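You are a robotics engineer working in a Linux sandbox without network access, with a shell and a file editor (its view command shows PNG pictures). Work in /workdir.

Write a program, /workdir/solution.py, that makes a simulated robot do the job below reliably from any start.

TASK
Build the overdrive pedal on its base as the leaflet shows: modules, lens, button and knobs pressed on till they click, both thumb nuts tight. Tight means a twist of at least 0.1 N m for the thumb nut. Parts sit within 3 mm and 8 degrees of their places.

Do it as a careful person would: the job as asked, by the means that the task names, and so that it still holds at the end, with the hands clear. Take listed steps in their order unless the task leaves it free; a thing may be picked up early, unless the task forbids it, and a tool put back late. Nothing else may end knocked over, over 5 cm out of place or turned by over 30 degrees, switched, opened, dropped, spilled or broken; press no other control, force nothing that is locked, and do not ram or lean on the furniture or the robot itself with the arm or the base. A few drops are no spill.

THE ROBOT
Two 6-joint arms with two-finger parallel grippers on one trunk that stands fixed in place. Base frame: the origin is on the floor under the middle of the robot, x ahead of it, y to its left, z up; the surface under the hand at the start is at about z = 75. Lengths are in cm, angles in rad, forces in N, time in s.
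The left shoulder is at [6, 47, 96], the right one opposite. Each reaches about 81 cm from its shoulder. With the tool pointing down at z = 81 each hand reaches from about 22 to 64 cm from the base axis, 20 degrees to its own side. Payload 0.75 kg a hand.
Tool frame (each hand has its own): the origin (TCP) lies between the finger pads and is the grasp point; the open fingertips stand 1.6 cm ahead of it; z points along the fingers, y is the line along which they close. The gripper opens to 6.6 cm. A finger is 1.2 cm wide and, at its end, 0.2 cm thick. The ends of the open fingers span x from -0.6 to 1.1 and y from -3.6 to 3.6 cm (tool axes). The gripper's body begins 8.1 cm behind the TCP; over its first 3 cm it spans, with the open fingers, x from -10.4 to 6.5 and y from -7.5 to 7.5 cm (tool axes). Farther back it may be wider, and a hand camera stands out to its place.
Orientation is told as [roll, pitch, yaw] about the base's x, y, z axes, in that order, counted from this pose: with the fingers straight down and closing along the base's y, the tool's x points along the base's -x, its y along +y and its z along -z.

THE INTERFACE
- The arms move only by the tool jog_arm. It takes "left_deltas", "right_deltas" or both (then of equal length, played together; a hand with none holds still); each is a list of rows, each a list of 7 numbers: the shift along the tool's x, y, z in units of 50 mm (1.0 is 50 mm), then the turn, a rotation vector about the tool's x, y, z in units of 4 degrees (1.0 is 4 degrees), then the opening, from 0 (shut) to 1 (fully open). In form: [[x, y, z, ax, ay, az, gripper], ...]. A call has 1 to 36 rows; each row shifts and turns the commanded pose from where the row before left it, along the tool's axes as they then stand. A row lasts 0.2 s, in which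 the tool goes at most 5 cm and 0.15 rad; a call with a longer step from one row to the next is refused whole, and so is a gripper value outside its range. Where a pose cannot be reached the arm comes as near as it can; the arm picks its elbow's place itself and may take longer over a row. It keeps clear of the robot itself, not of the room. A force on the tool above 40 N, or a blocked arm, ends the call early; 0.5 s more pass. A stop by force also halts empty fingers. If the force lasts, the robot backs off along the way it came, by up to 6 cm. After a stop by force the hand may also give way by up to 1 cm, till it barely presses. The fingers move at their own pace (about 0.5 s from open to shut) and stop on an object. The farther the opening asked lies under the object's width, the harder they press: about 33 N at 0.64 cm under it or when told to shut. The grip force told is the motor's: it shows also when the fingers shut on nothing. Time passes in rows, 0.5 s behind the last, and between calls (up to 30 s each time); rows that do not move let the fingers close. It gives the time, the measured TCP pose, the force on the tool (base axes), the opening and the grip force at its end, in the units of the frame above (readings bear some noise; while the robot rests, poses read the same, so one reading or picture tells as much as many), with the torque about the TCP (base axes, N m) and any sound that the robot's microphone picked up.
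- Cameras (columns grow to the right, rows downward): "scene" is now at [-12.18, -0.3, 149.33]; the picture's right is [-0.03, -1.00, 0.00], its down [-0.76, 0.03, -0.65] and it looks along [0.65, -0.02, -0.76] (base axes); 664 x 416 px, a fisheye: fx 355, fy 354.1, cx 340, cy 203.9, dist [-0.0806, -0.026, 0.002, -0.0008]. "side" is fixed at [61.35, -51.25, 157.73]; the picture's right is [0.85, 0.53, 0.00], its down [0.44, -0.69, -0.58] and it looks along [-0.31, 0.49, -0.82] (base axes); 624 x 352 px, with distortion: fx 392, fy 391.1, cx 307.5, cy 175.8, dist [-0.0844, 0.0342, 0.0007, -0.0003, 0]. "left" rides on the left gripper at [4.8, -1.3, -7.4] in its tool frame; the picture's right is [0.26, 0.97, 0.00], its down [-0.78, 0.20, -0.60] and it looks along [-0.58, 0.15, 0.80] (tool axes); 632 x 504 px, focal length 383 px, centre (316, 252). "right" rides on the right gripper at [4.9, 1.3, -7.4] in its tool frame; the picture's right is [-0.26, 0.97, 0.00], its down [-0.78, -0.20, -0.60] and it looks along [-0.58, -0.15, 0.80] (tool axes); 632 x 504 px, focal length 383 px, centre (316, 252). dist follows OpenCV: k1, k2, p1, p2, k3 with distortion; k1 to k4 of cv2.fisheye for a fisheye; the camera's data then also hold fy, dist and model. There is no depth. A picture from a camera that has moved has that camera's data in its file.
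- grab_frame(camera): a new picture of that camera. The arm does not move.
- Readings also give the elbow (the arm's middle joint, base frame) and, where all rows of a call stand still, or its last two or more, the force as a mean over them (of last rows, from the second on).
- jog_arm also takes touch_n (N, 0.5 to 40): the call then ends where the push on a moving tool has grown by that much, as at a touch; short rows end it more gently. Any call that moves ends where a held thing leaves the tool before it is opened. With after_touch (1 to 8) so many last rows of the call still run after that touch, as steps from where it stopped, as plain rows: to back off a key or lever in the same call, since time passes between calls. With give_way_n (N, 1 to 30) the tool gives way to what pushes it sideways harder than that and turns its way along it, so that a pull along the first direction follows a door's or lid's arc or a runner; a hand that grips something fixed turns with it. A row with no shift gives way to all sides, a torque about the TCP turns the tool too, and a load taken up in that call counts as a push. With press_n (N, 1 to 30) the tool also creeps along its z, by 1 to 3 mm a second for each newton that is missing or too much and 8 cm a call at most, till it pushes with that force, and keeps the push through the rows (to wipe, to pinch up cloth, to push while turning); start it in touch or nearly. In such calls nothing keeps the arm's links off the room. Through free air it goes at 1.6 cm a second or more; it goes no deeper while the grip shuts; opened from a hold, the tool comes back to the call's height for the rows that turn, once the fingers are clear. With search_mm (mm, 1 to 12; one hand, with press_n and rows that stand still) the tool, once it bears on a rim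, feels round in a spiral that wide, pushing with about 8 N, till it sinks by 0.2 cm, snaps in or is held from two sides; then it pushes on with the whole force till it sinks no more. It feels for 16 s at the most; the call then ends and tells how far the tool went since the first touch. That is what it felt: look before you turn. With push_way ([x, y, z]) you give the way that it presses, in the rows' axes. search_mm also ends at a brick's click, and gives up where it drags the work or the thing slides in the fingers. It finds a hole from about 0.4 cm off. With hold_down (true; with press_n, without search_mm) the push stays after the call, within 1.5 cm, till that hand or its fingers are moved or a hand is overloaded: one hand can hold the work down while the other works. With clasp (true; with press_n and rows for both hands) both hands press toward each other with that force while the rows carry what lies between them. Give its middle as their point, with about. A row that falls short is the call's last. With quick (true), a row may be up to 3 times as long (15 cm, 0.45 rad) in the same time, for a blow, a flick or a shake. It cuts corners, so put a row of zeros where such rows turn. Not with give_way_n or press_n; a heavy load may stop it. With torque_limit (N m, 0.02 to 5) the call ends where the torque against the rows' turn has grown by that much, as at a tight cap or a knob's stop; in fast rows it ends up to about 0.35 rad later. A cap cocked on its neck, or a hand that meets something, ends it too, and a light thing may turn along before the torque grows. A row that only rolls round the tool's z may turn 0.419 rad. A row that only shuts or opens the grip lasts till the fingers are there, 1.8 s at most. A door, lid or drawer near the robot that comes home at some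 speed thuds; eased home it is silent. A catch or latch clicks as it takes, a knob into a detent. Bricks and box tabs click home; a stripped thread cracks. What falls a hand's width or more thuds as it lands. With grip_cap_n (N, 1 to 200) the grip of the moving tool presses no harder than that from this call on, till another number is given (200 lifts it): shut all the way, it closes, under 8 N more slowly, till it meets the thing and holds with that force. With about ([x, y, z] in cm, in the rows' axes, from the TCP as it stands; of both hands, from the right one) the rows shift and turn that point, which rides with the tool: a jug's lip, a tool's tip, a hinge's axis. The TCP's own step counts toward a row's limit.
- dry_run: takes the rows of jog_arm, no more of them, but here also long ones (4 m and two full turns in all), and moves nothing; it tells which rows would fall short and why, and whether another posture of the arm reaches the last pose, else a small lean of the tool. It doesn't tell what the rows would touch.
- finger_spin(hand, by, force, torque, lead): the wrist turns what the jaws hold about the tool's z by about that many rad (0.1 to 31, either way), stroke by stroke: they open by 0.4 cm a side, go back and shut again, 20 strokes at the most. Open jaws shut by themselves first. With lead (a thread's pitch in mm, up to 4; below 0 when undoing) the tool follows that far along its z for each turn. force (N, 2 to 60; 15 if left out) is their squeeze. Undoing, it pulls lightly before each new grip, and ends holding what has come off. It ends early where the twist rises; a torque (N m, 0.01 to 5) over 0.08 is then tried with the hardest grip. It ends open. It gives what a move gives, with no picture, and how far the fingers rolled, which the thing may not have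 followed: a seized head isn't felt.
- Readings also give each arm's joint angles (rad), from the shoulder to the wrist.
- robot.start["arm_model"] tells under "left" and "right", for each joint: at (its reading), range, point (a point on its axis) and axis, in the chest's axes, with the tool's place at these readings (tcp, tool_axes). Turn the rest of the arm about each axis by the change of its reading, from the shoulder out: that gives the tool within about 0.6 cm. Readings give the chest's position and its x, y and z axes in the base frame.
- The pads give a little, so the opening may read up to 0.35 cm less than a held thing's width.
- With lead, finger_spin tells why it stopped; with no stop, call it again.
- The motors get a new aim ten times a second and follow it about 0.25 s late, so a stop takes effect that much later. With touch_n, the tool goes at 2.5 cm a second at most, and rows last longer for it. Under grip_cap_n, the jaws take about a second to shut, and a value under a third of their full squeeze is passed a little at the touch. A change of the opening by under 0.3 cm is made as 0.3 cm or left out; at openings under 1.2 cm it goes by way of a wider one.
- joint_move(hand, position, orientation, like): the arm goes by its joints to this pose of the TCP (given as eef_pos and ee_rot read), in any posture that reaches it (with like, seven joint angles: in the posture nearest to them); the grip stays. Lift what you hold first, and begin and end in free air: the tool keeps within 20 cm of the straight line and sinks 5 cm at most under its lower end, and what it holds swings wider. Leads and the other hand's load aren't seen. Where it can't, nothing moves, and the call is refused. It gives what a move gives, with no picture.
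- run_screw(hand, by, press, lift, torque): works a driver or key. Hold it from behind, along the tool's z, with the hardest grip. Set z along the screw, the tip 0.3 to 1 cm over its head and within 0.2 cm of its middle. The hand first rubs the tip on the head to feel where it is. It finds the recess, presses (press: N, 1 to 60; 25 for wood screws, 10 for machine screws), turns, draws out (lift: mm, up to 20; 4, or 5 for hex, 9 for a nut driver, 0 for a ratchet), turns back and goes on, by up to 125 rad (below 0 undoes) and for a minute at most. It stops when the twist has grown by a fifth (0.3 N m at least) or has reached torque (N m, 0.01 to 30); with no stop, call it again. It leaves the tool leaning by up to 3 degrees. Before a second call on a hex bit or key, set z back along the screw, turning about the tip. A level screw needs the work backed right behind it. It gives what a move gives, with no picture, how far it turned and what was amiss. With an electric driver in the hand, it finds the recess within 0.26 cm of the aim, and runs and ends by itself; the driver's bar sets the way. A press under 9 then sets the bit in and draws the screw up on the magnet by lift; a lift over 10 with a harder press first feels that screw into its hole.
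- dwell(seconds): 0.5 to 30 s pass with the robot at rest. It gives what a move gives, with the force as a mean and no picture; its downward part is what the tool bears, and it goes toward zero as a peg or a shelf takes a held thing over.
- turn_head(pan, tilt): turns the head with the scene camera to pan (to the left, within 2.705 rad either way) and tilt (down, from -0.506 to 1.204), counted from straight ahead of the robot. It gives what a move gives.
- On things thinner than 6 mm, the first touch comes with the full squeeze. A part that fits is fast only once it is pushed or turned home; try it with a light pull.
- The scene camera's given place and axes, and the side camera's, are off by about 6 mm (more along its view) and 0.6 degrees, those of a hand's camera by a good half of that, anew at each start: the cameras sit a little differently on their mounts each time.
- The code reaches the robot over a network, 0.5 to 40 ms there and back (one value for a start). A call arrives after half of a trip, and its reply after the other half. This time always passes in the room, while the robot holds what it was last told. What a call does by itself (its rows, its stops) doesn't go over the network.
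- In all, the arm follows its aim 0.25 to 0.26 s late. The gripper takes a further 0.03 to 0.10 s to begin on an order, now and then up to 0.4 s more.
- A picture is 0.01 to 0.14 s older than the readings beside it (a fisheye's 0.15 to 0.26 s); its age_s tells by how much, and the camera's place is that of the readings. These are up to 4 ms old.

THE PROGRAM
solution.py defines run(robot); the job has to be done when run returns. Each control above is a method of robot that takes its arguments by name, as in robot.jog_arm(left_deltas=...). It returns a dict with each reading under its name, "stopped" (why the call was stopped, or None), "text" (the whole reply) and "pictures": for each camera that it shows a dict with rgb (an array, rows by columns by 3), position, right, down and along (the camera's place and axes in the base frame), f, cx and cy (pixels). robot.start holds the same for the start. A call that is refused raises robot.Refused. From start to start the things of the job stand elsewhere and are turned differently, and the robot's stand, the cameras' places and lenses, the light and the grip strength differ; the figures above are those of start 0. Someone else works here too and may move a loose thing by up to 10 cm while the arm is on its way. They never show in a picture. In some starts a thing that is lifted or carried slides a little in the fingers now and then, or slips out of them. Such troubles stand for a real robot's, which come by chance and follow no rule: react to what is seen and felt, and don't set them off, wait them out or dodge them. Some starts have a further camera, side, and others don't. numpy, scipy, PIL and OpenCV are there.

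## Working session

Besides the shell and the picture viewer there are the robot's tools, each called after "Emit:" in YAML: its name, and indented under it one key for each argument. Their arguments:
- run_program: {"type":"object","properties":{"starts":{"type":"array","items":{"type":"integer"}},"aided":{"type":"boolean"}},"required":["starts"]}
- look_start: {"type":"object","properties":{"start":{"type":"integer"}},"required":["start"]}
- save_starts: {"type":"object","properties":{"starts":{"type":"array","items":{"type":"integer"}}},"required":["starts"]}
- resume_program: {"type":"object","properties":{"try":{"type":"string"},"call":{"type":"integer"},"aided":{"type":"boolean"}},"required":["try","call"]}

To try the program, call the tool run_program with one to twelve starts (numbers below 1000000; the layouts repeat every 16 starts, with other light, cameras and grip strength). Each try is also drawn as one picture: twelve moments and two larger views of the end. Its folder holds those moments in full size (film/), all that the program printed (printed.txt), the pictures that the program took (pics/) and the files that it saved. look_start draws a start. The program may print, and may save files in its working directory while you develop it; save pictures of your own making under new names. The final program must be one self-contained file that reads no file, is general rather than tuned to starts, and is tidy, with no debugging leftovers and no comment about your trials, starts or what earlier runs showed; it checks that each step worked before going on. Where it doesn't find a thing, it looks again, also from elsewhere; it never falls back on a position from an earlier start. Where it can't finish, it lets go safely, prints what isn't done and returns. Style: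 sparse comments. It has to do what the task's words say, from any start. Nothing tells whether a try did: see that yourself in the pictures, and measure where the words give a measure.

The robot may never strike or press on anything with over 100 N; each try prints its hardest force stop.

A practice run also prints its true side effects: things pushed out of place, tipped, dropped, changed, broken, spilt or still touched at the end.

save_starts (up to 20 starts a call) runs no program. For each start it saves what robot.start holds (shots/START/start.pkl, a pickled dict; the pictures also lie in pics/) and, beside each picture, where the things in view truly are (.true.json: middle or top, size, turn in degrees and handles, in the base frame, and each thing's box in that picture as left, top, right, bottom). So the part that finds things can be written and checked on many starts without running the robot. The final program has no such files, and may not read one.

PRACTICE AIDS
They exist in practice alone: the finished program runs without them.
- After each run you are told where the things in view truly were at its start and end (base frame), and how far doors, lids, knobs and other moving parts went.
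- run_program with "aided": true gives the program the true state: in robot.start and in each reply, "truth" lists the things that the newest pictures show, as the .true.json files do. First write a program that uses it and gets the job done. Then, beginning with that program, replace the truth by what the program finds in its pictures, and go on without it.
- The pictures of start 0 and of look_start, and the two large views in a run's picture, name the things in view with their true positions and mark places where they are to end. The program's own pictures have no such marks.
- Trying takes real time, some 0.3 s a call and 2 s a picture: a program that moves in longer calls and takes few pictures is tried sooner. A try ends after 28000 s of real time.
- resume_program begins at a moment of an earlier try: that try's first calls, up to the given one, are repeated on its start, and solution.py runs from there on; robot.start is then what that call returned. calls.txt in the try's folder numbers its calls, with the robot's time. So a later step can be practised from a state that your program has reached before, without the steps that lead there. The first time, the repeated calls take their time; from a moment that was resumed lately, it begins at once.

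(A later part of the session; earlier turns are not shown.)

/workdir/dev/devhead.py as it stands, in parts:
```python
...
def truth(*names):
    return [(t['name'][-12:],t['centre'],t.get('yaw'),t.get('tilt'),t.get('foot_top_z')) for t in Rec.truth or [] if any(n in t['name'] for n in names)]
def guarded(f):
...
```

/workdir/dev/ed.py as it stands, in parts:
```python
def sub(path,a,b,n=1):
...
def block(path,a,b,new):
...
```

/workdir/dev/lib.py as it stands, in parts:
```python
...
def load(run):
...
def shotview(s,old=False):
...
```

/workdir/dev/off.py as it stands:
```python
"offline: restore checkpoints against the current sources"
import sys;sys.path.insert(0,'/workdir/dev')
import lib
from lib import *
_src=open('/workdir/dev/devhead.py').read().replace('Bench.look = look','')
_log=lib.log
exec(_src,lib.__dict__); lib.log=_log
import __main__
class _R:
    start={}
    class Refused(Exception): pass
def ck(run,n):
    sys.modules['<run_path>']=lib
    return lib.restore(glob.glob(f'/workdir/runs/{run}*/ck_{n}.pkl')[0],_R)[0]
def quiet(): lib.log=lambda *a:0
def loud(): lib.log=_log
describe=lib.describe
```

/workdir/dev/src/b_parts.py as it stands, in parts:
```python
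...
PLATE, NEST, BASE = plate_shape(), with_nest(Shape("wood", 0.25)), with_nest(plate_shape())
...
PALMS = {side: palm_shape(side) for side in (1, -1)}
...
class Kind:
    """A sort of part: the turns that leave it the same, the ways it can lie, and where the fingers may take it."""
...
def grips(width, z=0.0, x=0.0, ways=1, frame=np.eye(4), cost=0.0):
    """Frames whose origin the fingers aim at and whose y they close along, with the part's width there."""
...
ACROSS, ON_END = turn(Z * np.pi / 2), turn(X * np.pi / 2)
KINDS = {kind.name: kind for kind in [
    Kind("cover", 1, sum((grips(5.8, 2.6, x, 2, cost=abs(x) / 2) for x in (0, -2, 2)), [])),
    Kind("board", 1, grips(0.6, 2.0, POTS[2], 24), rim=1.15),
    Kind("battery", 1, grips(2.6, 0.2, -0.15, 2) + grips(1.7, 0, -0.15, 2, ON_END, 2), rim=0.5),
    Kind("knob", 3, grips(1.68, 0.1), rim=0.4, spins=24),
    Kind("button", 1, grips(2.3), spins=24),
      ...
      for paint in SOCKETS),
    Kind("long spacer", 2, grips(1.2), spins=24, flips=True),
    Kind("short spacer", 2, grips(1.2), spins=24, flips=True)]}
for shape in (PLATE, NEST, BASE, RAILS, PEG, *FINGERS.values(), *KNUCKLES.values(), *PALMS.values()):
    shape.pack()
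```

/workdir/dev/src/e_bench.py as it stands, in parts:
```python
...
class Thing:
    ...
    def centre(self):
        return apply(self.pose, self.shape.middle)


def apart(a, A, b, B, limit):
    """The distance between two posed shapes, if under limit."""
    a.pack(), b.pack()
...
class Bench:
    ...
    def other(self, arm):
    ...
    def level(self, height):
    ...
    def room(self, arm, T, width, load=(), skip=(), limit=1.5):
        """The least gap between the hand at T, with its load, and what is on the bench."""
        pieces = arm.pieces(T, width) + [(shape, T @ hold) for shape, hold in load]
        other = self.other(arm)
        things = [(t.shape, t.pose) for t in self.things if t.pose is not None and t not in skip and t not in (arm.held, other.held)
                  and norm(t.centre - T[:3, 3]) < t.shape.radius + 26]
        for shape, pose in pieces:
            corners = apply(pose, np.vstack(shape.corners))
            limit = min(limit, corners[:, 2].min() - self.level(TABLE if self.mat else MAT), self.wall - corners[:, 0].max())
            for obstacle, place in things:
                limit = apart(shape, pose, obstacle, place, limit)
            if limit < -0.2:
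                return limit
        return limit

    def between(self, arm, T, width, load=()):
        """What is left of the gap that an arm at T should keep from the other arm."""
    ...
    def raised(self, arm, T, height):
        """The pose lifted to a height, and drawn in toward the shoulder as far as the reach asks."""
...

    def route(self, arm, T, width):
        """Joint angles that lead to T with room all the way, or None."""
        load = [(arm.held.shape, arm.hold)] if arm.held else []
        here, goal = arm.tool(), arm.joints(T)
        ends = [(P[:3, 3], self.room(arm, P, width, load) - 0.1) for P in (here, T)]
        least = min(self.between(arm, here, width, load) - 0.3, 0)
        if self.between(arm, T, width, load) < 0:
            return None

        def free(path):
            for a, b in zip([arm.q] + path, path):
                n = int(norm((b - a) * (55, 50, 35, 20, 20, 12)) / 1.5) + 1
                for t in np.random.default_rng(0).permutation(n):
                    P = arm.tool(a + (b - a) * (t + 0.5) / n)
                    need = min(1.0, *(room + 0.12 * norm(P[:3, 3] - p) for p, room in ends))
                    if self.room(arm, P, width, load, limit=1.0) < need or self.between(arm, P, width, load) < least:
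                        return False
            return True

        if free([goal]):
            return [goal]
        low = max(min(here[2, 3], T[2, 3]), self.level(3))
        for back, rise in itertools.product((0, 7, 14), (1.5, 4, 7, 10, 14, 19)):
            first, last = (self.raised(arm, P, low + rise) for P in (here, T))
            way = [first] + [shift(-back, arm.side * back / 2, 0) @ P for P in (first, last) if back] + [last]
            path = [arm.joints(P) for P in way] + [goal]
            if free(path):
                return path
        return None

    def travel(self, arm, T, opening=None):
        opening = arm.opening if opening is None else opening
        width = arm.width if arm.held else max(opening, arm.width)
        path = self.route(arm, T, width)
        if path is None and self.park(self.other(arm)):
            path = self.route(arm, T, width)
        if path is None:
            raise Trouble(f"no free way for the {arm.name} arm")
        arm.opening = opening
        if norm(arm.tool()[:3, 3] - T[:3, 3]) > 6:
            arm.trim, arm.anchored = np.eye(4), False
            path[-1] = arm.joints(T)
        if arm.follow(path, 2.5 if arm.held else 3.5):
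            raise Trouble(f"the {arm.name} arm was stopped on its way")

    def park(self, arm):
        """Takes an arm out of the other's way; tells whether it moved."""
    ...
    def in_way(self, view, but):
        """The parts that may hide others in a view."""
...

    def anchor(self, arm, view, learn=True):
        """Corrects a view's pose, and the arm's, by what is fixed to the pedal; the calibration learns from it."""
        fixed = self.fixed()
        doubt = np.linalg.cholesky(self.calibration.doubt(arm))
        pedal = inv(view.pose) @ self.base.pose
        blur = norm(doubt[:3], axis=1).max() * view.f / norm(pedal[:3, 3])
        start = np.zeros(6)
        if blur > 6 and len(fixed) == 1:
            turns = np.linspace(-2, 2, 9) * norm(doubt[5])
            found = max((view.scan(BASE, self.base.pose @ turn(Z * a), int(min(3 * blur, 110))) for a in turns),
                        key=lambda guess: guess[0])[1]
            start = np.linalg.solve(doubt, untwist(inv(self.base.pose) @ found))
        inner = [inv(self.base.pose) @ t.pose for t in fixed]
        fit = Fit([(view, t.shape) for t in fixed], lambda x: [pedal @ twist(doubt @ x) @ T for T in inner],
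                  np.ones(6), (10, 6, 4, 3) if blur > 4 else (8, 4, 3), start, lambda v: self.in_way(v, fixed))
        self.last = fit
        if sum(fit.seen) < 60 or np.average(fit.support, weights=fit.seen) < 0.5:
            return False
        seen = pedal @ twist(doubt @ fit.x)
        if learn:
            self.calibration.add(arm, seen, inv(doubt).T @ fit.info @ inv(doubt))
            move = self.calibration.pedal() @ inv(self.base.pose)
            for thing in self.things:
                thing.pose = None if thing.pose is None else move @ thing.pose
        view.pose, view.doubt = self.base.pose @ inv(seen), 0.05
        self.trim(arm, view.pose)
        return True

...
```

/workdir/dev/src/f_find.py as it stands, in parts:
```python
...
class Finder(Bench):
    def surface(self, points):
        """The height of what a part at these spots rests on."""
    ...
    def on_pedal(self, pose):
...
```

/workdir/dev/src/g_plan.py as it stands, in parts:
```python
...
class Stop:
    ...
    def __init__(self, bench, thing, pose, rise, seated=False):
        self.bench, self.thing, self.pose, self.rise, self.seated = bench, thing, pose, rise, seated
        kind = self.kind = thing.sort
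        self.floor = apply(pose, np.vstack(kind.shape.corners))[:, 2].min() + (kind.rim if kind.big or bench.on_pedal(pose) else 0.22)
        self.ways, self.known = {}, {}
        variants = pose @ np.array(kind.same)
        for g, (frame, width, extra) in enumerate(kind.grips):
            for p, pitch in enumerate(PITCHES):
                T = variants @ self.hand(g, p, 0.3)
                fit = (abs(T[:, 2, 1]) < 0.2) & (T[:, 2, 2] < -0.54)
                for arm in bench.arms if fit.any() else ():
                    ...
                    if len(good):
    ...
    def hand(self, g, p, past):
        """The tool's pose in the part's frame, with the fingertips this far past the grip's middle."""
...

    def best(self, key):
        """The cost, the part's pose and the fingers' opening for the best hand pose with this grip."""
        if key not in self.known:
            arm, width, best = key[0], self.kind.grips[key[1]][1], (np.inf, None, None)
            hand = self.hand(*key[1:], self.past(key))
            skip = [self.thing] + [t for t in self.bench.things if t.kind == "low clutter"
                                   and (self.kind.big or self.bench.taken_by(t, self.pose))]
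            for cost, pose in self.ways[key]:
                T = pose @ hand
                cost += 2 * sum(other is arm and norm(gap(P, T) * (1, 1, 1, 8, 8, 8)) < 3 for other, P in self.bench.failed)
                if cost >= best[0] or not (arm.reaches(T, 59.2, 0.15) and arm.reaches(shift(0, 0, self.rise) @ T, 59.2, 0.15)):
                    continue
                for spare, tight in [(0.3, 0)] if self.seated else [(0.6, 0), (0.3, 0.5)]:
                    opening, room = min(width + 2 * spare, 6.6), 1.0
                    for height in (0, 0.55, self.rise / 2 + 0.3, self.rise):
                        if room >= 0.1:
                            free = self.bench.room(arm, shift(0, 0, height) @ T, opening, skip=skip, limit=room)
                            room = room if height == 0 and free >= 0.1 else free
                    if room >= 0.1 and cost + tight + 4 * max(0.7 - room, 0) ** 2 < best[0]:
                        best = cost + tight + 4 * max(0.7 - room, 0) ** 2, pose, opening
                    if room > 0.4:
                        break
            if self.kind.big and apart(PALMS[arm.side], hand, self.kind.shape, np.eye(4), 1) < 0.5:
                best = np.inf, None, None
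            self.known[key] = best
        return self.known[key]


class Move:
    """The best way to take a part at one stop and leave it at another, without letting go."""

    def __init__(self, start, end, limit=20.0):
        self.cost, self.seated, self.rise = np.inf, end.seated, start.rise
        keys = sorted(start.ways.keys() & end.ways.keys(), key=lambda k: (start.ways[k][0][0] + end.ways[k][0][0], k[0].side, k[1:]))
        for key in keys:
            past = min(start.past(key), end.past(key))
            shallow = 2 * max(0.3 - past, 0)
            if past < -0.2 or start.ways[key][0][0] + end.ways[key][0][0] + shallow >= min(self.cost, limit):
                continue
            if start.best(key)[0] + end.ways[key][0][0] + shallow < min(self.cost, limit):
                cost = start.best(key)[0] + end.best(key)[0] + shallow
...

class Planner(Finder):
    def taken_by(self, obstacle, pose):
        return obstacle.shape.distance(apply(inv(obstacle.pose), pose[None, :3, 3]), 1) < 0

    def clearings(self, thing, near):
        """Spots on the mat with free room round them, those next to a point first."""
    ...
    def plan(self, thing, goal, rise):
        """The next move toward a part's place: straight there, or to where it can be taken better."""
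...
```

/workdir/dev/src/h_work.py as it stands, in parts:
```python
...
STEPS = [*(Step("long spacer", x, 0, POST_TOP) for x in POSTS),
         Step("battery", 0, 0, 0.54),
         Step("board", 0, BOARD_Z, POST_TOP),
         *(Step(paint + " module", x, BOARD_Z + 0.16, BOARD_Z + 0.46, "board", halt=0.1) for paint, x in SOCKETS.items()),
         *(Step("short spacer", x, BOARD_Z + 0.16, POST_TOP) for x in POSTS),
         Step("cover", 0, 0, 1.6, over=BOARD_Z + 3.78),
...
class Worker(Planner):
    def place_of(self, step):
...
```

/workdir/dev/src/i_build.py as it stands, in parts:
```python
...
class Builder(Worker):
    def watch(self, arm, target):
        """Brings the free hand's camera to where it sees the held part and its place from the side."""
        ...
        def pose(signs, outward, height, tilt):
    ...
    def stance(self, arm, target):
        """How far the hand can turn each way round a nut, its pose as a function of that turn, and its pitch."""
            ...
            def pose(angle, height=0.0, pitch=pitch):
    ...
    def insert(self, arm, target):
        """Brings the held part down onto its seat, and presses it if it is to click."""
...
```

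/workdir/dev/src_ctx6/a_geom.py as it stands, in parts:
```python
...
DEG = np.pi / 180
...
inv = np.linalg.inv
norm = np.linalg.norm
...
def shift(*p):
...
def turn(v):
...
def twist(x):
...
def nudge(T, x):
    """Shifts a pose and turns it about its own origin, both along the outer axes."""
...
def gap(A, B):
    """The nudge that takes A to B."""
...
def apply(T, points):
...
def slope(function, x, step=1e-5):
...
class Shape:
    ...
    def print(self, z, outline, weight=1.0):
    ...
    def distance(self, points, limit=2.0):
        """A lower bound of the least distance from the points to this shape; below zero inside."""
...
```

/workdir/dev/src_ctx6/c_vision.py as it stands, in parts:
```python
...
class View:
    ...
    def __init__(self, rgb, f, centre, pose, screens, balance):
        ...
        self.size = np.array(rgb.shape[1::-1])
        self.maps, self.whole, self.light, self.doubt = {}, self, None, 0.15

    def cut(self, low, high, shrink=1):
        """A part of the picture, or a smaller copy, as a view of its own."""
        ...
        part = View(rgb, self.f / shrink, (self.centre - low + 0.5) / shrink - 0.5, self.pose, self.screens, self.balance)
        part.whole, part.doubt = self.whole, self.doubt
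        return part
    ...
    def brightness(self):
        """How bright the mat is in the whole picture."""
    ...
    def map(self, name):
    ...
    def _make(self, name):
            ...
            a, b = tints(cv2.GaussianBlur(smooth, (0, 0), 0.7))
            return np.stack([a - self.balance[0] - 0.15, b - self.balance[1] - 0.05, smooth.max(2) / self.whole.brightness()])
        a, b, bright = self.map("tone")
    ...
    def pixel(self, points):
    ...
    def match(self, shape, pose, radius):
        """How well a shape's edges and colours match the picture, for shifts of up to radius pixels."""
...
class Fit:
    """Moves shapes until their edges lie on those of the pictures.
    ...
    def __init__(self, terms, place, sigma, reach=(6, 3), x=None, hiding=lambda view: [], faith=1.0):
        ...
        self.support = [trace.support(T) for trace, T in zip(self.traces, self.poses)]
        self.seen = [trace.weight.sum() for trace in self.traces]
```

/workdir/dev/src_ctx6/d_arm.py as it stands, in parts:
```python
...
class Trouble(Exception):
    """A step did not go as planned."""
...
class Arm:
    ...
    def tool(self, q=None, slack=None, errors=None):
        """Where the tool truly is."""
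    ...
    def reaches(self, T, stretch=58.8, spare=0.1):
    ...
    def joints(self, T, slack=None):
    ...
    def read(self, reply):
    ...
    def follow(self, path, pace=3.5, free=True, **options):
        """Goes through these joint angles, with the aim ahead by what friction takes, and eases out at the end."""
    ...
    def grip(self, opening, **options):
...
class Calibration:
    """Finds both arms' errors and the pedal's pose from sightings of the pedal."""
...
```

```bash
cd /workdir && sed -i 's/for shape in (PLATE, NEST, BASE, RAILS, PEG, /for shape in (PLATE, NEST, BASE, RAILS, PEG, TRUNK, /' dev/src/b_parts.py && python /tmp/t1.py; python dev/v.py 036_start20 2 0.8 all 36 37
```

```text
[37.48 27.25 75.96] [47.7  -5.04 77.38] [array([ 6.02, 47.  , 95.99]), array([  5.98, -47.  ,  95.99])] [[ -9.75 -45.75  -1.4 ]] [[12.55 46.15 -0.5 ]] [47.76  4.46 76.43]
start 75.22280938767341 [] 30
end 76.65145053976167 [('r', 0, -172, np.float64(0.2), 0.65), ('r', 0, -165, np.float64(0.6), np.float64(0.62)), ('r', 0, -158, np.float64(1.3), np.float64(0.58)), ('l', 0, -150, np.float64(2.3), np.float64(0.55)), ('r', 0, -150, np.float64(2.3), np.float64(0.55)), ('l', 0, -142, np.float64(3.5), np.float64(0.54)), ('r', 0, -142, np.float64(3.5), np.float64(0.54)), ('l', 0, -135, np.float64(5.1), np.float64(0.53)), ('r', 0, -135, np.float64(5.1), np.float64(0.53)), ('l', 0, -128, np.float64(6.9), np.float64(0.55)), ('r', 0, -128, np.float64(6.9), np.float64(0.55)), ('l', 0, -52, np.float64(7.7), np.float64(0.55)), ('r', 0, -52, np.float64(7.3), np.float64(0.55)), ('l', 0, -45, np.float64(5.9), np.float64(0.53)), ('r', 0, -45, np.float64(5.5), np.float64(0.53)), ('l', 0, -38, np.float64(4.4), np.float64(0.54)), ('r', 0, -38, np.float64(4.0), np.float64(0.54)), ('l', 0,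 -30, np.float64(3.3), np.float64(0.55)), ('r', 0, -30, np.float64(2.7), np.float64(0.55)), ('r', 0, -22, np.float64(1.8), np.float64(0.58)), ('r', 0, -15, np.float64(1.2), np.float64(0.62)), ('r', 0, -7, np.float64(1.1), 0.65), ('r', 0, 7, np.float64(0.2), 0.65), ('r', 0, 15, np.float64(0.6), np.float64(0.62)), ('r', 0, 22, np.float64(1.3), np.float64(0.58)), ('l', 0, 30, np.float64(2.3), np.float64(0.55)), ('r', 0, 30, np.float64(2.3), np.float64(0.55)), ('l', 0, 38, np.float64(3.5), np.float64(0.54)), ('r', 0, 38, np.float64(3.5), np.float64(0.54)), ('l', 0, 45, np.float64(5.1), np.float64(0.53)), ('r', 0, 45, np.float64(5.1), np.float64(0.53)), ('l', 0, 52, np.float64(6.9), np.float64(0.55)), ('r', 0, 52, np.float64(6.9), np.float64(0.55)), ('l', 0, 128, np.float64(7.7), np.float64(0.55)), ('r', 0, 128, np.float64(7.3), np.float64(0.55)), ('l', 0, 135, np.float64(5.9), np.float64(0.53)), ('r', 0, 135, np.float64(5.5), np.float64(0.53)), ('l', 0, 142, np.float64(4.4), np.float64(0.54)), ('r', 0, 142, np.float64(4.0), np.float64(0.54)), ('l', 0, 150, np.float64(3.3), np.float64(0.55)), ('r', 0, 150, np.float64(2.7), np.float64(0.55)), ('r', 0, 158, np.float64(1.8), np.float64(0.58)), ('r', 0, 165, np.float64(1.2), np.float64(0.62)), ('r', 0, 172, np.float64(1.1), 0.65)] 46
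[('long spacer', array([37.5, 27.2, 76. ])), ('short spacer', array([42. , 24.4, 76.7])), ('peg', array([49.7, 20.4, 76.2])), ('peg', array([44.9, 25.5, 76.2]))]
[array([40.91, -0.32, 75.93]), array([39.94,  4.18, 75.93]), array([39.88, -4.81, 75.93])]
[array([ 40.8 , -18.32,  75.93]), array([ 43.78, -21.34,  75.93]), array([ 39.77, -22.81,  75.93])]
[array([41.03, 19.18, 75.93]), array([40.01, 14.68, 75.93]), array([45.04, 20.65, 75.93])]
```

View /tmp/a.png

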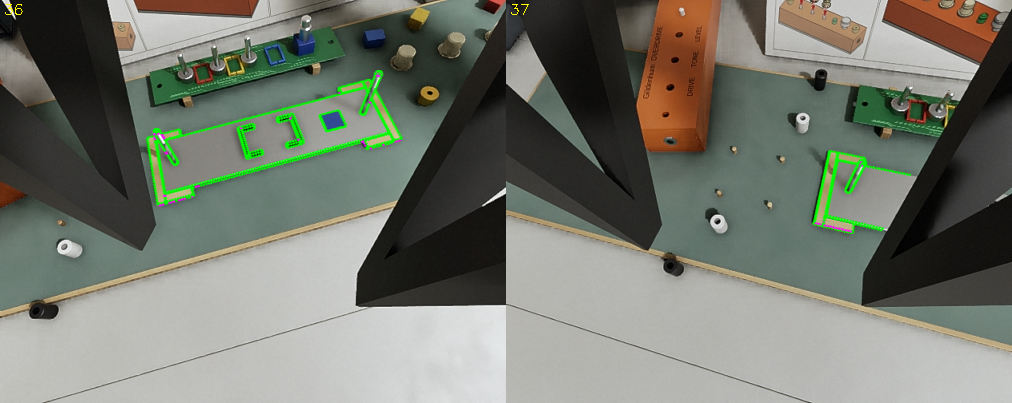

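```bash
cd /workdir && ls shots shots/0 | tr '\n' ' '; cat > /tmp/t2.py <<'EOF'
import json,glob
for n in range(16):
    T={}
    for f in glob.glob(f'/workdir/shots/{n}/**/*.true.json',recursive=True):
        d=json.load(open(f)); d=d if isinstance(d,list) else d.get('things',d)
        for t in d: T[t['name'],tuple(t.get('centre',()))]=t
    base=[t for t in T.values() if 'board' in t['name']]
    bx=base[0]['centre'] if base else None
    print(n,bx,[(t['name'][:5],t['centre'],t.get('yaw'),t.get('tilt')) for t in T.values() if 'spacer' in t['name'] and (t['centre'][2]<76.6 or t.get('tilt') not in(0,180))],[(t['centre'][:2],t.get('yaw')) for t in T.values() if 'cover' in t['name']])
EOF
python /tmp/t2.py
```

```text
shots: 0 1 10 11 12 13 14 15 2 3 4 5 6 7 8 9  shots/0: pics start.pkl 0 [52.0, 5.0, 78.8] [] [([51.8, 30.5], -90.0)]
1 [52.0, 0.0, 78.8] [('short', [32.0, 15.6, 75.8], 136.0, 0)] [([51.8, 25.5], -90.0)]
2 [57.0, 0.0, 78.8] [('long ', [33.9, 18.5, 75.9], 102.0, 0)] [([47.4, 32.6], 23.0)]
3 [52.0, 0.0, 78.8] [('short', [31.4, 8.8, 75.8], -115.0, 0)] [([46.3, 33.8], -86.0)]
4 [57.0, 5.0, 78.8] [('long ', [37.3, 27.6, 75.9], 138.0, 0)] [([58.9, 34.1], 14.0)]
5 [52.0, 0.0, 78.8] [('short', [32.3, 9.5, 75.8], 94.0, 0), ('short', [57.5, 13.9, 75.6], 84.0, 90)] [([40.9, 31.7], -21.0)]
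6 [57.0, 10.0, 78.8] [('short', [36.5, 8.6, 75.6], 94.0, 90)] [([59.4, 41.9], 93.0)]
7 [52.0, 15.0, 78.8] [] [([44.3, 46.9], 164.0)]
8 [52.0, 0.0, 78.8] [] [([40.2, 29.4], -64.0)]
9 [52.0, 15.0, 78.8] [('short', [30.8, 10.6, 75.8], 166.0, 0)] [([53.6, 45.4], -91.0)]
10 [52.0, 0.0, 78.8] [] [([51.8, 25.5], -90.0)]
11 [52.0, 0.0, 78.8] [('short', [25.7, -4.6, 75.8], 7.0, 0)] [([51.8, 25.5], -90.0)]
12 [57.0, 10.0, 78.8] [('short', [36.7, 8.9, 75.6], -132.0, 90)] [([55.8, 34.4], -98.0)]
13 [52.0, 10.0, 78.8] [] [([44.0, 42.6], 160.0)]
14 [52.0, 0.0, 78.8] [('long ', [31.9, 15.6, 75.6], 70.0, 90)] [([45.7, 33.0], 159.0)]
15 [52.0, 15.0, 78.8] [('long ', [29.1, 35.1, 75.9], 39.0, 0)] [([50.9, 44.7], -81.0)]
```

```bash
cd /workdir && W=220 dev/L 036_start22 | sed -n '157,163p'; cat > /tmp/t3.py <<'EOF'
import sys;sys.path.insert(0,'/workdir/dev')
from off import *
b=ck('036_start22',4);S=load('036_start22');s=S[-1]
th=[t for t in b.things if t.kind=='red module'][0];step=STEPS[4]
L,R=b.arms
th.sort,th.pose=th.sort.oriented,b.place_of(step)@turn(X*np.pi)
m=b.plan(th,b.place_of(step),step.rise);print(describe(m),m.rise)
L.q=s['q'];L.slack=s['slack'];L.width=s['width'];L.trim=np.eye(4);L.trim=s['pose']@inv(L.tool()@L.mount);L.held=th;L.hold=s['held'][0][2];th.pose=L.tool()@L.hold
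R.q=R.joints(s['other'][0]);R.width=s['other'][1]
print(L.tool()[:3,3],R.tool()[:3,3],th.pose[:3,3])
T=shift(0,0,1.5)@m.target@inv(L.hold);load_=[(th.shape,L.hold)]
print('rooms',b.room(L,L.tool(),L.width,load_),b.room(L,T,L.width,load_),b.between(L,T,L.width,load_))
print(L.q,L.joints(T),L.range.T)
for h in (0.5,1,2,3,5,8,12): print(h,b.room(L,shift(0,0,h)@L.tool(),L.width,load_),b.room(L,shift(0,0,h)@T,L.width,load_))
print(b.route(L,T,L.width))
for rise in (4,10,19):
    f,l=(b.raised(L,P,b.level(3)+rise) for P in (L.tool(),T));a,c=L.joints(f),L.joints(l)
    print(rise,[round(b.room(L,L.tool(a+(c-a)*t),L.width,load_),1) for t in np.linspace(0,1,15)],[round(b.between(L,L.tool(a+(c-a)*t),L.width,load_),1) for t in np.linspace(0,1,15)])
    print('  up',[round(b.room(L,L.tool(L.q+(a-L.q)*t),L.width,load_),2) for t in np.linspace(0,1,15)]);g=L.joints(T)
    print('  dn',[round(b.room(L,L.tool(g+(c-g)*t),L.width,load_),2) for t in np.linspace(0,1,15)])
EOF
python /tmp/t3.py
```

```text
[806 c359 p139] move red module left stage 4.31 (47.5,16.2) yaw 90 pitch -38 st 45.4 -> (40.5,20.1) yaw -120 pitch 52 st 44.8 w 2.0 open 3.2 hold [0.36 0. 1.75] ('T', [47.7, 14.7, 79.2], -90.0, 180)
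[819 c363 p140] sight red module 0.95 [ 0.24 -0.44 -0.04 0.01 0.01 0.12] 0.05
[821 c365 p141] sight red module 0.93 [ 0.07 0. -0. 0.01 0.03 -0.08] 0.05
[827 c371 p141] at grip [-0.33 -0.09 -0.37 0.01 0.01 -0.07]
[830 c372 p141] gripped 1.89 2.0 33.2 [ 0.02 -0.01 -0.45 0.02 -0. 0.07]
[835 c374 p142] gauge red module 0.84 41.4 [ 0.23 -0.04 0.04 -0.01 -1.21 0.13] width 1.89
[835 c374 p142] TROUBLE no free way for the left arm 
(47.5,16.2) yaw 90 pitch -38 st 45.4 -> (40.5,20.1) yaw -120 pitch 52 st 44.8 w 2.0 open 3.2 hold [0.36 0.   1.75] 2
[47.5  16.18 81.83] [ 30.99 -39.91  96.51] [47.5  14.83 80.62]
rooms 0.7147029733495265 1.3178942046315893 2
[0.4  0.62 1.65 0.96 0.77 1.4 ] [ 0.28  0.74  1.69  1.02  1.2  -2.36] [[-3.05 -1.82  0.03 -3.05 -1.83 -3.05]
 [ 3.05  1.22  3.11  3.05  2.2   3.05]]
0.5 0.7139209892528728 1.4553063824925325
1 0.718845824153628 1.5
2 0.7932696453231404 1.5
3 1.4928836379405355 1.5
5 1.5 1.5
8 1.5 1.5
12 1.5 1.5
None
4 [np.float64(0.7), np.float64(0.7), np.float64(0.7), np.float64(0.9), np.float64(1.3), 1.5, 1.5, 1.5, 1.5, 1.5, 1.5, 1.5, 1.5, 1.5, 1.5] [2, 2, 2, 2, 2, 2, 2, 2, 2, 2, 2, 2, 2, 2, 2]
  up [np.float64(0.71), np.float64(0.71), np.float64(0.72), np.float64(0.71), np.float64(0.71), np.float64(0.71), np.float64(0.71), np.float64(0.71), np.float64(0.71), np.float64(0.72), np.float64(0.71), np.float64(0.73), np.float64(0.73), np.float64(0.73), np.float64(0.73)]
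  dn [np.float64(1.32), np.float64(1.39), np.float64(1.49), 1.5, 1.5, 1.5, 1.5, 1.5, 1.5, 1.5, 1.5, 1.5, 1.5, 1.5, 1.5]
10 [1.5, 1.5, 1.5, 1.5, 1.5, 1.5, 1.5, 1.5, 1.5, 1.5, 1.5, 1.5, 1.5, 1.5, 1.5] [2, 2, 2, 2, 2, 2, 2, 2, 2, 2, 2, 2, 2, 2, 2]
  up [np.float64(0.71), np.float64(0.7), np.float64(0.66), np.float64(0.64), np.float64(0.84), np.float64(1.2), 1.5, 1.5, 1.5, 1.5, 1.5, 1.5, 1.5, 1.5, 1.5]
  dn [np.float64(1.32), 1.5, 1.5, 1.5, 1.5, 1.5, 1.5, 1.5, 1.5, 1.5, 1.5, 1.5, 1.5, 1.5, 1.5]
19 [1.5, 1.5, 1.5, 1.5, 1.5, 1.5, 1.5, 1.5, 1.5, 1.5, 1.5, 1.5, 1.5, 1.5, 1.5] [2, 2, 2, 2, 2, 2, 2, 2, 2, 2, 2, 2, 2, 2, 2]
  up [np.float64(0.71), np.float64(0.55), np.float64(0.85), 1.5, 1.5, 1.5, 1.5, 1.5, 1.5, 1.5, 1.5, 1.5, 1.5, 1.5, 1.5]
  dn [np.float64(1.32), 1.5, 1.5, 1.5, 1.5, 1.5, 1.5, 1.5, 1.5, 1.5, 1.5, 1.5, 1.5, 1.5, 1.5]
```

```bash
cd /workdir && cat dev/ed.py && cp -r dev/src dev/src_ctx7 && cd dev && python - <<'EOF'
from ed import *
sub('c_vision','self.maps, self.whole, self.light, self.doubt = {}, self, None, 0.15','self.maps, self.whole, self.light, self.doubt = {}, None, None, 0.15')
sub('c_vision','part.whole, part.doubt = self.whole, self.doubt','part.whole, part.doubt = self.whole or self, self.doubt')
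sub('c_vision','smooth.max(2) / self.whole.brightness()','smooth.max(2) / (self.whole or self).brightness()')
block('e_bench','    def anchor(self, arm, view, learn=True):','        seen = pedal @ twist(doubt @ fit.x)','''    def leads(self, view, doubt):
        """The likeliest ways in which a view may be off, in units of the doubt, when that is large."""
        small, corners, leads = view.cut((0, 0), view.size, 2), BASE.points[::len(BASE.points) // 12], []
        pedal = inv(view.pose) @ self.base.pose
        for x in np.random.default_rng(0).normal(size=(30, 6)):
            for radius in (60, 6):
                _, score, _, spot = cv2.minMaxLoc(small.match(BASE, self.base.pose @ twist(doubt @ x), radius))
                J = slope(lambda y: small.pixel(apply(pedal @ twist(doubt @ y), corners)).ravel(), x)[1] / 3
                x = x + np.linalg.solve(J.T @ J + np.eye(6), J.T @ np.tile(np.subtract(spot, radius) / 3, len(corners)) - x)
            leads.append((score - 0.003 * x @ x, x))
        return [x for _, x in sorted(leads, key=lambda lead: -lead[0])[:6]]

    def anchor(self, arm, view, learn=True):
        """Corrects a view's pose, and the arm's, by what is fixed to the pedal; the calibration learns from it."""
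        fixed = self.fixed()
        doubt = np.linalg.cholesky(self.calibration.doubt(arm))
        pedal = inv(view.pose) @ self.base.pose
        blur = norm(doubt[:3], axis=1).max() * view.f / norm(pedal[:3, 3])
        inner = [inv(self.base.pose) @ t.pose for t in fixed]

        def attempt(x):
            return Fit([(view, t.shape) for t in fixed], lambda y: [pedal @ twist(doubt @ y) @ T for T in inner],
                       np.ones(6), (10, 6, 4, 3) if blur > 4 else (8, 4, 3), x, lambda v: self.in_way(v, fixed))

        fit = attempt(None)
        if learn and fit.merit < 0.75 and blur > 4 and sum(fit.seen) > 60:
            fit = max([fit] + [attempt(x) for x in self.leads(view, doubt)], key=lambda fit: fit.merit)
            fit = max(fit, attempt(fit.x), key=lambda fit: fit.merit)
        self.last = fit
        if sum(fit.seen) < 60 or fit.merit < (0.66 if learn and blur > 4 else 0.5):
            return False
''')
sub('c_vision','''        self.seen = [trace.weight.sum() for trace in self.traces]
''','''        self.seen = [trace.weight.sum() for trace in self.traces]
        self.merit = np.dot(self.support, self.seen) / (sum(self.seen) + 1e-9)
''')
EOF
grep -n "seen = pedal" -B3 -A3 src/e_bench.py
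```

```text
def sub(path,a,b,n=1):
    path='/workdir/dev/src/'+path if '/' not in path else path
    s=open(path).read(); assert s.count(a)>=1,(path,a); open(path,'w').write(s.replace(a,b) if n==0 else s.replace(a,b,n))
def block(path,a,b,new):
    path='/workdir/dev/src/'+path if '/' not in path else path
    s=open(path).read(); i=s.index(a); j=s.index(b,i) if b else len(s); open(path,'w').write(s[:i]+new+s[j:])
223-        self.last = fit
224-        if sum(fit.seen) < 60 or np.average(fit.support, weights=fit.seen) < 0.5:
225-            return False
226:        seen = pedal @ twist(doubt @ fit.x)
227-        if learn:
228-            self.calibration.add(arm, seen, inv(doubt).T @ fit.info @ inv(doubt))
229-            move = self.calibration.pedal() @ inv(self.base.pose)Traceback (most recent call last):
  File "<stdin>", line 2, in <module>
  File "/workdir/dev/ed.py", line 3, in sub
    s=open(path).read(); assert s.count(a)>=1,(path,a); open(path,'w').write(s.replace(a,b) if n==0 else s.replace(a,b,n))
      ~~~~^^^^^^
FileNotFoundError: [Errno 2] No such file or directory: '/workdir/dev/src/c_vision'
```

```bash
cd /workdir/dev && cat > ed.py <<'EOF'
def _p(path): return path if '/' in path else '/workdir/dev/src/'+path+('' if path.endswith('.py') else '.py')
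def sub(path,a,b,n=1):
    path=_p(path)
    s=open(path).read(); assert s.count(a)>=1,(path,a); open(path,'w').write(s.replace(a,b) if n==0 else s.replace(a,b,n))
def block(path,a,b,new):
    path=_p(path)
    s=open(path).read(); i=s.index(a); j=s.index(b,i) if b else len(s); open(path,'w').write(s[:i]+new+s[j:])
EOF
python - <<'EOF'
from ed import *
sub('c_vision','self.maps, self.whole, self.light, self.doubt = {}, self, None, 0.15','self.maps, self.whole, self.light, self.doubt = {}, None, None, 0.15')
sub('c_vision','part.whole, part.doubt = self.whole, self.doubt','part.whole, part.doubt = self.whole or self, self.doubt')
sub('c_vision','smooth.max(2) / self.whole.brightness()','smooth.max(2) / (self.whole or self).brightness()')
block('e_bench','    def anchor(self, arm, view, learn=True):','        seen = pedal @ twist(doubt @ fit.x)','''    def leads(self, view, doubt):
        """The likeliest ways in which a view may be off, in units of the doubt, when that is large."""
        small, corners, leads = view.cut((0, 0), view.size, 2), BASE.points[::len(BASE.points) // 12], []
        pedal = inv(view.pose) @ self.base.pose
        for x in np.random.default_rng(0).normal(size=(30, 6)):
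            for radius in (60, 6):
                _, score, _, spot = cv2.minMaxLoc(small.match(BASE, self.base.pose @ twist(doubt @ x), radius))
                J = slope(lambda y: small.pixel(apply(pedal @ twist(doubt @ y), corners)).ravel(), x)[1] / 3
                x = x + np.linalg.solve(J.T @ J + np.eye(6), J.T @ np.tile(np.subtract(spot, radius) / 3, len(corners)) - x)
            leads.append((score - 0.003 * x @ x, x))
        return [x for _, x in sorted(leads, key=lambda lead: -lead[0])[:6]]

    def anchor(self, arm, view, learn=True):
        """Corrects a view's pose, and the arm's, by what is fixed to the pedal; the calibration learns from it."""
        fixed = self.fixed()
        doubt = np.linalg.cholesky(self.calibration.doubt(arm))
        pedal = inv(view.pose) @ self.base.pose
        blur = norm(doubt[:3], axis=1).max() * view.f / norm(pedal[:3, 3])
        inner = [inv(self.base.pose) @ t.pose for t in fixed]

        def attempt(x):
            return Fit([(view, t.shape) for t in fixed], lambda y: [pedal @ twist(doubt @ y) @ T for T in inner],
                       np.ones(6), (10, 6, 4, 3) if blur > 4 else (8, 4, 3), x, lambda v: self.in_way(v, fixed))

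        fit, unsure = attempt(None), blur > 4 and len(fixed) == 1
        if unsure and fit.merit < 0.78 and sum(fit.seen) > 60:
            fit = max([fit] + [attempt(x) for x in self.leads(view, doubt)], key=lambda fit: fit.merit)
            fit = max(fit, attempt(fit.x), key=lambda fit: fit.merit)
        self.last = fit
        if sum(fit.seen) < 60 or fit.merit < (0.62 if unsure else 0.5):
            return False
''')
sub('c_vision','''        self.seen = [trace.weight.sum() for trace in self.traces]
''','''        self.seen = [trace.weight.sum() for trace in self.traces]
        self.merit = np.dot(self.support, self.seen) / (sum(self.seen) + 1e-9)
''')
EOF
cat > t_acq.py <<'EOF'
import sys,time;sys.path.insert(0,'/workdir/dev')
from off import *
rng=np.random.default_rng(1)
for run in sys.argv[1:]:
    b=ck(run,0);S=load(run);cal=b.calibration;b.things=[b.base];res=[];t0=time.time()
    for i,s in enumerate(S[:30]):
        v=shotview(s)
        if not v.anchored or i%2: continue
        arm=b.arms[s['arm']=='right'];arm.q,arm.slack,arm.anchored=s['q'],s['slack'],False
        b.base.pose=S[i+1]['things'][0][1];b.calibration=lib.Calibration(b.arms,b.base.pose);b.calibration.cov[-4:,-4:]*=0.01;arm.reply=None;b.trim=lambda *a:0
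        true=v.pose;D=np.linalg.cholesky(b.calibration.doubt(arm))
        v.pose=true;b.calibration.doubt=lambda a:D@D.T/100;b.anchor(arm,v,False);m0=b.last.merit;true=v.pose;b.calibration.doubt=lambda a:D@D.T
        if m0<.65: continue
        for k in range(2):
            x=rng.normal(size=6)
            v.pose=b.base.pose@inv(inv(true)@b.base.pose@inv(twist(D@x)))
            ok=b.anchor(arm,v,False);e=norm(gap(v.pose,true)[:3])
            res.append('.' if ok and e<.25 else f'[{i} {"WRONG" if ok else "no"} {b.last.merit:.2f}/{m0:.2f} e{e:.1f} x{norm(x):.1f}]')
    print(run,''.join(res),round((time.time()-t0)/len(res),1))
EOF
python t_acq.py 036_start20 036_start22 036_start28 036_start19 034_start2
```

```text
036_start20 ....[8 no 0.50/0.83 e7.3 x3.3]............[26 WRONG 0.73/0.76 e0.3 x2.3][28 no 0.25/0.76 e3.8 x2.1][28 WRONG 0.74/0.76 e0.5 x1.5] 1.5
036_start22 [4 no 0.29/0.83 e4.3 x4.3][4 WRONG 0.88/0.83 e0.6 x1.8]................ 1.6
036_start28 [4 WRONG 0.70/0.70 e0.3 x2.5][4 WRONG 0.70/0.70 e0.3 x2.1]......[12 no 0.43/0.77 e2.8 x2.3]..........[28 WRONG 0.75/0.79 e0.5 x1.7] 1.9
036_start19 ........[12 no 0.52/0.83 e1.9 x1.9]...........[28 WRONG 0.78/0.82 e0.4 x1.8][28 WRONG 0.78/0.82 e0.4 x1.2] 1.6
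034_start2 ..............[22 no 0.36/0.80 e3.1 x2.7].[24 no 0.28/0.76 e5.4 x2.4].[26 no 0.40/0.80 e7.3 x3.6][26 no 0.46/0.80 e3.5 x2.6].[28 no 0.30/0.77 e3.3 x3.0] 1.8
```

```bash
cd /workdir/dev && python - <<'EOF'
from ed import *
# shallower grips
block('g_plan','    def best(self, key):','class Planner','''    def best(self, key):
        """The cost, the part's pose, the fingers' opening and their depth for the best hand pose with this grip."""
        if key not in self.known:
            best = np.inf, None, None, 0
            for past in sorted({self.past(key), min(self.past(key), self.least)}, reverse=True):
                if best[0] == np.inf and past >= self.least:
                    best = *self.search(key, self.hand(*key[1:], past)), past
            self.known[key] = best
        return self.known[key]

    def search(self, key, hand):
        arm, width, best = key[0], self.kind.grips[key[1]][1], (np.inf, None, None)
        if self.kind.big and apart(PALMS[arm.side], hand, self.kind.shape, np.eye(4), 1) < 0.5:
            return best
        skip = [self.thing] + [t for t in self.bench.things if t.kind == "low clutter" and (self.kind.big or t.holds(self.pose[:3, 3], 0))]
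        for cost, pose in self.ways[key]:
            T = pose @ hand
            cost += 2 * sum(other is arm and norm(gap(P, T) * (1, 1, 1, 8, 8, 8)) < 3 for other, P in self.bench.failed)
            if cost >= best[0] or not (arm.reaches(T, 59.2, 0.15) and arm.reaches(shift(0, 0, self.rise) @ T, 59.2, 0.15)):
                continue
            for spare, tight in [(0.3, 0)] if self.seated else [(0.6, 0), (0.3, 0.5)]:
                opening, room = min(width + 2 * spare, 6.6), 1.0
                for height in (0, 0.55, self.rise / 2 + 0.3, self.rise):
                    if room >= 0.1:
                        free = self.bench.room(arm, shift(0, 0, height) @ T, opening, skip=skip, limit=room)
                        room = room if height == 0 and free >= 0.1 else free
                if room >= 0.1 and cost + tight + 4 * max(0.7 - room, 0) ** 2 < best[0]:
                    best = cost + tight + 4 * max(0.7 - room, 0) ** 2, pose, opening
                if room > 0.4:
                    break
        return best


class Move:
    """The best way to take a part at one stop and leave it at another, without letting go."""

    def __init__(self, start, end, limit=20.0):
        self.cost, self.seated, self.rise = np.inf, end.seated, start.rise
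        keys = sorted(start.ways.keys() & end.ways.keys(), key=lambda k: (start.ways[k][0][0] + end.ways[k][0][0], k[0].side, k[1:]))
        for key in keys:
            limit = min(self.cost, limit)
            if start.ways[key][0][0] + end.ways[key][0][0] >= limit or start.best(key)[0] + end.ways[key][0][0] >= limit:
                continue
            past = min(start.best(key)[3], end.best(key)[3])
            cost = start.best(key)[0] + end.best(key)[0] + 3 * max(0.3 - past, 0)
            if cost < limit and past >= max(start.least, end.least):
                self.cost, self.arm, self.width = cost, key[0], start.kind.grips[key[1]][1]
                self.hold = inv(start.hand(*key[1:], past))
                (self.source, self.opening), (self.target, self.release) = start.best(key)[1:3], end.best(key)[1:3]


''')
sub('g_plan','''        self.ways, self.known = {}, {}
''','''        self.ways, self.known, self.least = {}, {}, 0.1 if kind.round and abs(pose[2, 2]) < 0.5 else -0.2
''')
block('g_plan','    def taken_by(','    def clearings','')
sub('e_bench','''        return apply(self.pose, self.shape.middle)
''','''        return apply(self.pose, self.shape.middle)

    def holds(self, point, margin):
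        return self.shape.distance(apply(inv(self.pose), point[None]), 1) < margin
''')
sub('f_find','''t.pose is not None
                   and t.shape.distance(apply(inv(t.pose), point[None]), 1) < 0.25 for t in self.things)''','''t.pose is not None and t.holds(point, 0.25)
                   for t in self.things)''')
sub('b_parts','''Kind("long spacer", 2, grips(1.2), spins''','''Kind("long spacer", 2, grips(1.2) + grips(1.9, frame=ON_END, cost=3), spins''')
sub('b_parts','''Kind("short spacer", 2, grips(1.2), spins''','''Kind("short spacer", 2, grips(1.2) + grips(1.58, frame=ON_END, cost=3), spins''')
# route tiers
sub('e_bench','def route(self, arm, T, width):','def route(self, arm, T, width, margin=1.0):')
sub('e_bench','need = min(1.0, *(room','need = min(margin, *(room')
sub('e_bench','''            way = [first] + [shift(-back''','''            way = [nudge(here, gap(here, first) * min(2 / rise, 0.5)), first] + [shift(-back''')
sub('e_bench','''for P in (first, last) if back] + [last]
''','''for P in (first, last) if back]
            way += [last, nudge(T, gap(T, last) * min(2 / rise, 0.5))]
''')
sub('e_bench','''            path = self.route(arm, T, width)
        if path is None:
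            raise Trouble(f"no free way''','''            path = self.route(arm, T, width)
        path = path or self.route(arm, T, width, 0.4) or self.route(arm, T, width, 0.1)
        if path is None:
            raise Trouble(f"no free way''')
EOF
grep -n "def route" -A36 src/e_bench.py | tail -16; sed -i 's/print(b.route(L,T,L.width))/print(b.route(L,T,L.width,.4))/' /tmp/t3.py; python /tmp/t3.py | sed -n '13,20p' | cut -c1-300
```

```text
100-        low = max(min(here[2, 3], T[2, 3]), self.level(3))
101-        for back, rise in itertools.product((0, 7, 14), (1.5, 4, 7, 10, 14, 19)):
102-            first, last = (self.raised(arm, P, low + rise) for P in (here, T))
103-            way = [nudge(here, gap(here, first) * min(2 / rise, 0.5)), first] + [shift(-back, arm.side * back / 2, 0) @ P for P in (first, last) if back]
104-            way += [last, nudge(T, gap(T, last) * min(2 / rise, 0.5))]
105-            path = [arm.joints(P) for P in way] + [goal]
106-            if free(path):
107-                return path
108-        return None
109-
110-    def travel(self, arm, T, opening=None):
111-        opening = arm.opening if opening is None else opening
112-        width = arm.width if arm.held else max(opening, arm.width)
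113-        path = self.route(arm, T, width)
114-        if path is None and self.park(self.other(arm)):
115-            path = self.route(arm, T, width)
[array([0.4 , 0.6 , 1.65, 0.94, 0.78, 1.42]), array([0.4 , 0.58, 1.65, 0.93, 0.79, 1.43]), array([ 0.28,  0.64,  1.7 ,  0.99,  1.25, -2.28]), array([ 0.28,  0.69,  1.7 ,  1.01,  1.23, -2.32]), array([ 0.28,  0.74,  1.69,  1.02,  1.2 , -2.36])]
4 [np.float64(0.7), np.float64(0.7), np.float64(0.7), np.float64(0.9), np.float64(1.3), 1.5, 1.5, 1.5, 1.5, 1.5, 1.5, 1.5, 1.5, 1.5, 1.5] [2, 2, 2, 2, 2, 2, 2, 2, 2, 2, 2, 2, 2, 2, 2]
  up [np.float64(0.71), np.float64(0.71), np.float64(0.72), np.float64(0.71), np.float64(0.71), np.float64(0.71), np.float64(0.71), np.float64(0.71), np.float64(0.71), np.float64(0.72), np.float64(0.71), np.float64(0.73), np.float64(0.73), np.float64(0.73), np.float64(0.73)]
  dn [np.float64(1.32), np.float64(1.39), np.float64(1.49), 1.5, 1.5, 1.5, 1.5, 1.5, 1.5, 1.5, 1.5, 1.5, 1.5, 1.5, 1.5]
10 [1.5, 1.5, 1.5, 1.5, 1.5, 1.5, 1.5, 1.5, 1.5, 1.5, 1.5, 1.5, 1.5, 1.5, 1.5] [2, 2, 2, 2, 2, 2, 2, 2, 2, 2, 2, 2, 2, 2, 2]
  up [np.float64(0.71), np.float64(0.7), np.float64(0.66), np.float64(0.64), np.float64(0.84), np.float64(1.2), 1.5, 1.5, 1.5, 1.5, 1.5, 1.5, 1.5, 1.5, 1.5]
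  dn [np.float64(1.32), 1.5, 1.5, 1.5, 1.5, 1.5, 1.5, 1.5, 1.5, 1.5, 1.5, 1.5, 1.5, 1.5, 1.5]
19 [1.5, 1.5, 1.5, 1.5, 1.5, 1.5, 1.5, 1.5, 1.5, 1.5, 1.5, 1.5, 1.5, 1.5, 1.5] [2, 2, 2, 2, 2, 2, 2, 2, 2, 2, 2, 2, 2, 2, 2]
```

```bash
cd /workdir/dev && cat > t_lay.py <<'EOF'
"kinematic dry runs of the planner: t_lay.py seed jitter layouts..."
import sys,time,json;sys.path.insert(0,'/workdir/dev')
from off import *
quiet();seed=int(sys.argv[1]);jit=float(sys.argv[2])
def tele(self,path,*a,**k):
    self.q=path[-1]
    if self.held: self.held.pose=self.tool()@self.hold
    self.width=self.width if self.held else self.opening
    return False
Arm.follow=tele
def layout(n,rng):
    b=ck('036_start19',0);T={}
    for f in glob.glob(f'/workdir/shots/{n}/**/*.true.json',recursive=True):
        d=json.load(open(f)); d=d if isinstance(d,list) else d.get('things',d)
        for t in d: T[t['name'],tuple(t.get('centre',()))]=t
    bd=[t for t in T.values() if 'board' in t['name']][0]['centre']
    mv=shift(bd[0]-9.3,bd[1],76.4)@turn(-Z*np.pi/2)@inv(b.base.pose)
    for t in b.things:
        if t.kind!='trunk': t.pose=mv@t.pose
    parts=[t for t in b.things if t.sort and t.kind!='board']
    for t in parts: t.pose=None
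    def put(th,xy,yaw,rest):
        th.pose=None;p=np.r_[xy,0.]
        fl=b.surface(p+th.shape.radius*.55*np.array([X,Y,-X,-Y,0*X])*(0 if th.sort.big else 1))
        P=shift(*xy,fl.max())@turn(Z*yaw)@th.sort.rests[rest][0]
        return P,np.ptp(fl)<.01
    for t in T.values():
        k=t['name'].replace('thumb ','');k=[q for q in KINDS if q in k or ('module' in q and 'module' in k and q.split()[0] in k)]
        th=[p for p in parts if k and p.kind==k[0] and p.pose is None]
        if th and 'yaw' in t:
            lie=t.get('tilt') not in(0,180);th=th[0]
            th.pose,_=put(th,t['centre'][:2],t['yaw']*DEG+(lie and 'spacer' in th.kind)*rng.integers(2)*np.pi/2,int(lie))
            th.pose[2,3]+=t['foot_top_z'][0]-apply(th.pose,np.vstack(th.shape.corners))[:,2].min()
    for th in parts:
        if th.pose is None or (rng.random()<jit):
            old=th.pose[:2,3] if th.pose is not None else b.base.pose[:2,3]+(0,-22)
            for _ in range(500):
                a=rng.random()*6.3;P,flat=put(th,old+rng.random()**.5*10*np.array([np.cos(a),np.sin(a)]),rng.random()*6.3,rng.integers(len(th.sort.rests))*(rng.random()<.3))
                if flat and not b.on_pedal(P) and all(apart(th.shape,P,o.shape,o.pose,1)>.4 for o in b.things if o.pose is not None and o.kind not in('mat','low clutter')) and P[0,3]<b.base.pose[0,3]+(15 if P[1,3]>b.base.pose[1,3]-15 else 11): break
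            th.pose=P
    return b
for n in map(int,sys.argv[3:]):
    b=layout(n,np.random.default_rng(seed*100+n));out=[];t0=time.time()
    for a in b.arms: a.trim=np.eye(4)
    for i,step in enumerate(STEPS):
        goal=b.place_of(step);th=min((t for t in b.things if t.kind==step.kind and not t.step),key=lambda t:norm(t.centre-goal[:3,3]));s='';p0=th.pose;b.step=step
        try:
            for _ in range(7):
                m=b.plan(th,goal,step.rise);arm=m.arm;s+=arm.name[0]+(f'{m.cost:.0f}' if m.cost>3 else '');hand=inv(m.hold);th.pose=m.source
                b.park(b.other(arm));b.travel(arm,shift(0,0,max(m.rise,3))@th.pose@hand,m.opening)
                arm.held,arm.hold,arm.width=th,m.hold,m.width;arm.follow([arm.joints(shift(0,0,m.rise-.5)@th.pose@hand)])
                b.travel(arm,shift(0,0,step.rise if m.seated else 1.5)@m.target@hand)
                if m.seated and not b.watch(arm,m.target): s+='(nowatch)'
                arm.held=None;th.pose=m.target;arm.opening=m.release;arm.follow([arm.joints(shift(0,0,max(step.rise,2.2) if m.seated else 3)@th.pose@hand)])
                if m.seated: break
            else: s+=' LOOP'
            th.step=step
            if step.kind=='nut':
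                arm=min(b.arms,key=lambda a:norm(a.shoulder-th.centre));sp,pose,pi=b.stance(arm,th.pose);b.park(b.other(arm));b.travel(arm,pose(0,2),2.6);s+=f'~{pi/DEG:.0f}/{sp:.1f}'
        except Trouble as e:
            s+=f' !!{e} {(p0[:3,3]-b.base.pose[:3,3]).round(1)} up{p0[2,:3].round(0)} ax{p0[:2,2].round(1)}'
            for a in b.arms: a.held=None
        th.pose=goal;th.step=step;out.append(s)
    print(n,' '.join(out),f'{time.time()-t0:.0f}s',flush=True)
EOF
(python t_lay.py 0 0 0 1 2 3 4 5 6 7 > /tmp/o1 2>&1 &  python t_lay.py 0 0 8 9 10 11 12 13 14 15 > /tmp/o2 2>&1; wait); cat /tmp/o1 /tmp/o2
```

```text
0 l l r l rl r3 r l l l rl~0/2.5 r~0/2.5 r r r5 r r 30s
1 l r r r r4l r4l r l l4 l r~0/2.5 r~0/2.5 r r r r r 32s
2 l lr r r4 rl r3 r l lr l r4~0/2.5 r~0/2.5 r r r r r 29s
3 l l  !!no grip reaches the battery [ -2.8 -28.9   0.3] up[0. 0. 1.] ax[0. 0.] r rll r r l lr l r~0/2.5 r~0/2.5 r r r r r 65s
4 l l4 rr7 l rl rl r3 l l4 l rl~0/2.5 r~15/1.2 r r rl r4 r 35s
5 l l r r r3 r r l l4lr l r~0/2.5 r~0/2.5 r r r r r 44s
6 l l l4l l rl l4 rl lll l l rl~0/2.5 r~35/1.1 r rl rl rl r4 56s
7 l l rl l r3l rl rl l l l l~0/2.5 r~0/2.5 r3 l l rrl l 52s
8 l l r r rl r r l r l r~0/2.5 r~0/2.5 r r r rll r 34s
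9 l l rl l rl rl rl l l l l~0/2.5 r~0/2.5 r3 rl l l l 43s
10 l r r r r4 r r l l4 l r~0/2.5 r~0/2.5 r r r r r 21s
11 l l r r r r r l r l r~0/2.5 r~0/2.5 r r r rll r 29s
12 l l rl l rl rl rl lll l l rl~0/2.5 r~35/1.1 r rl rl rl r4 49s
13 l l r7 l rl rl r4 l l l l4~0/2.5 r~15/1.3 r r l3 l r 36s
14 l llr r r r r r4r l l4 l r~0/2.5 r~0/2.5 r r r r r 41s
15 l l rl l rl rl l l l l l~0/2.5 r~0/2.5 r3 rl l l4 rll 45s
```

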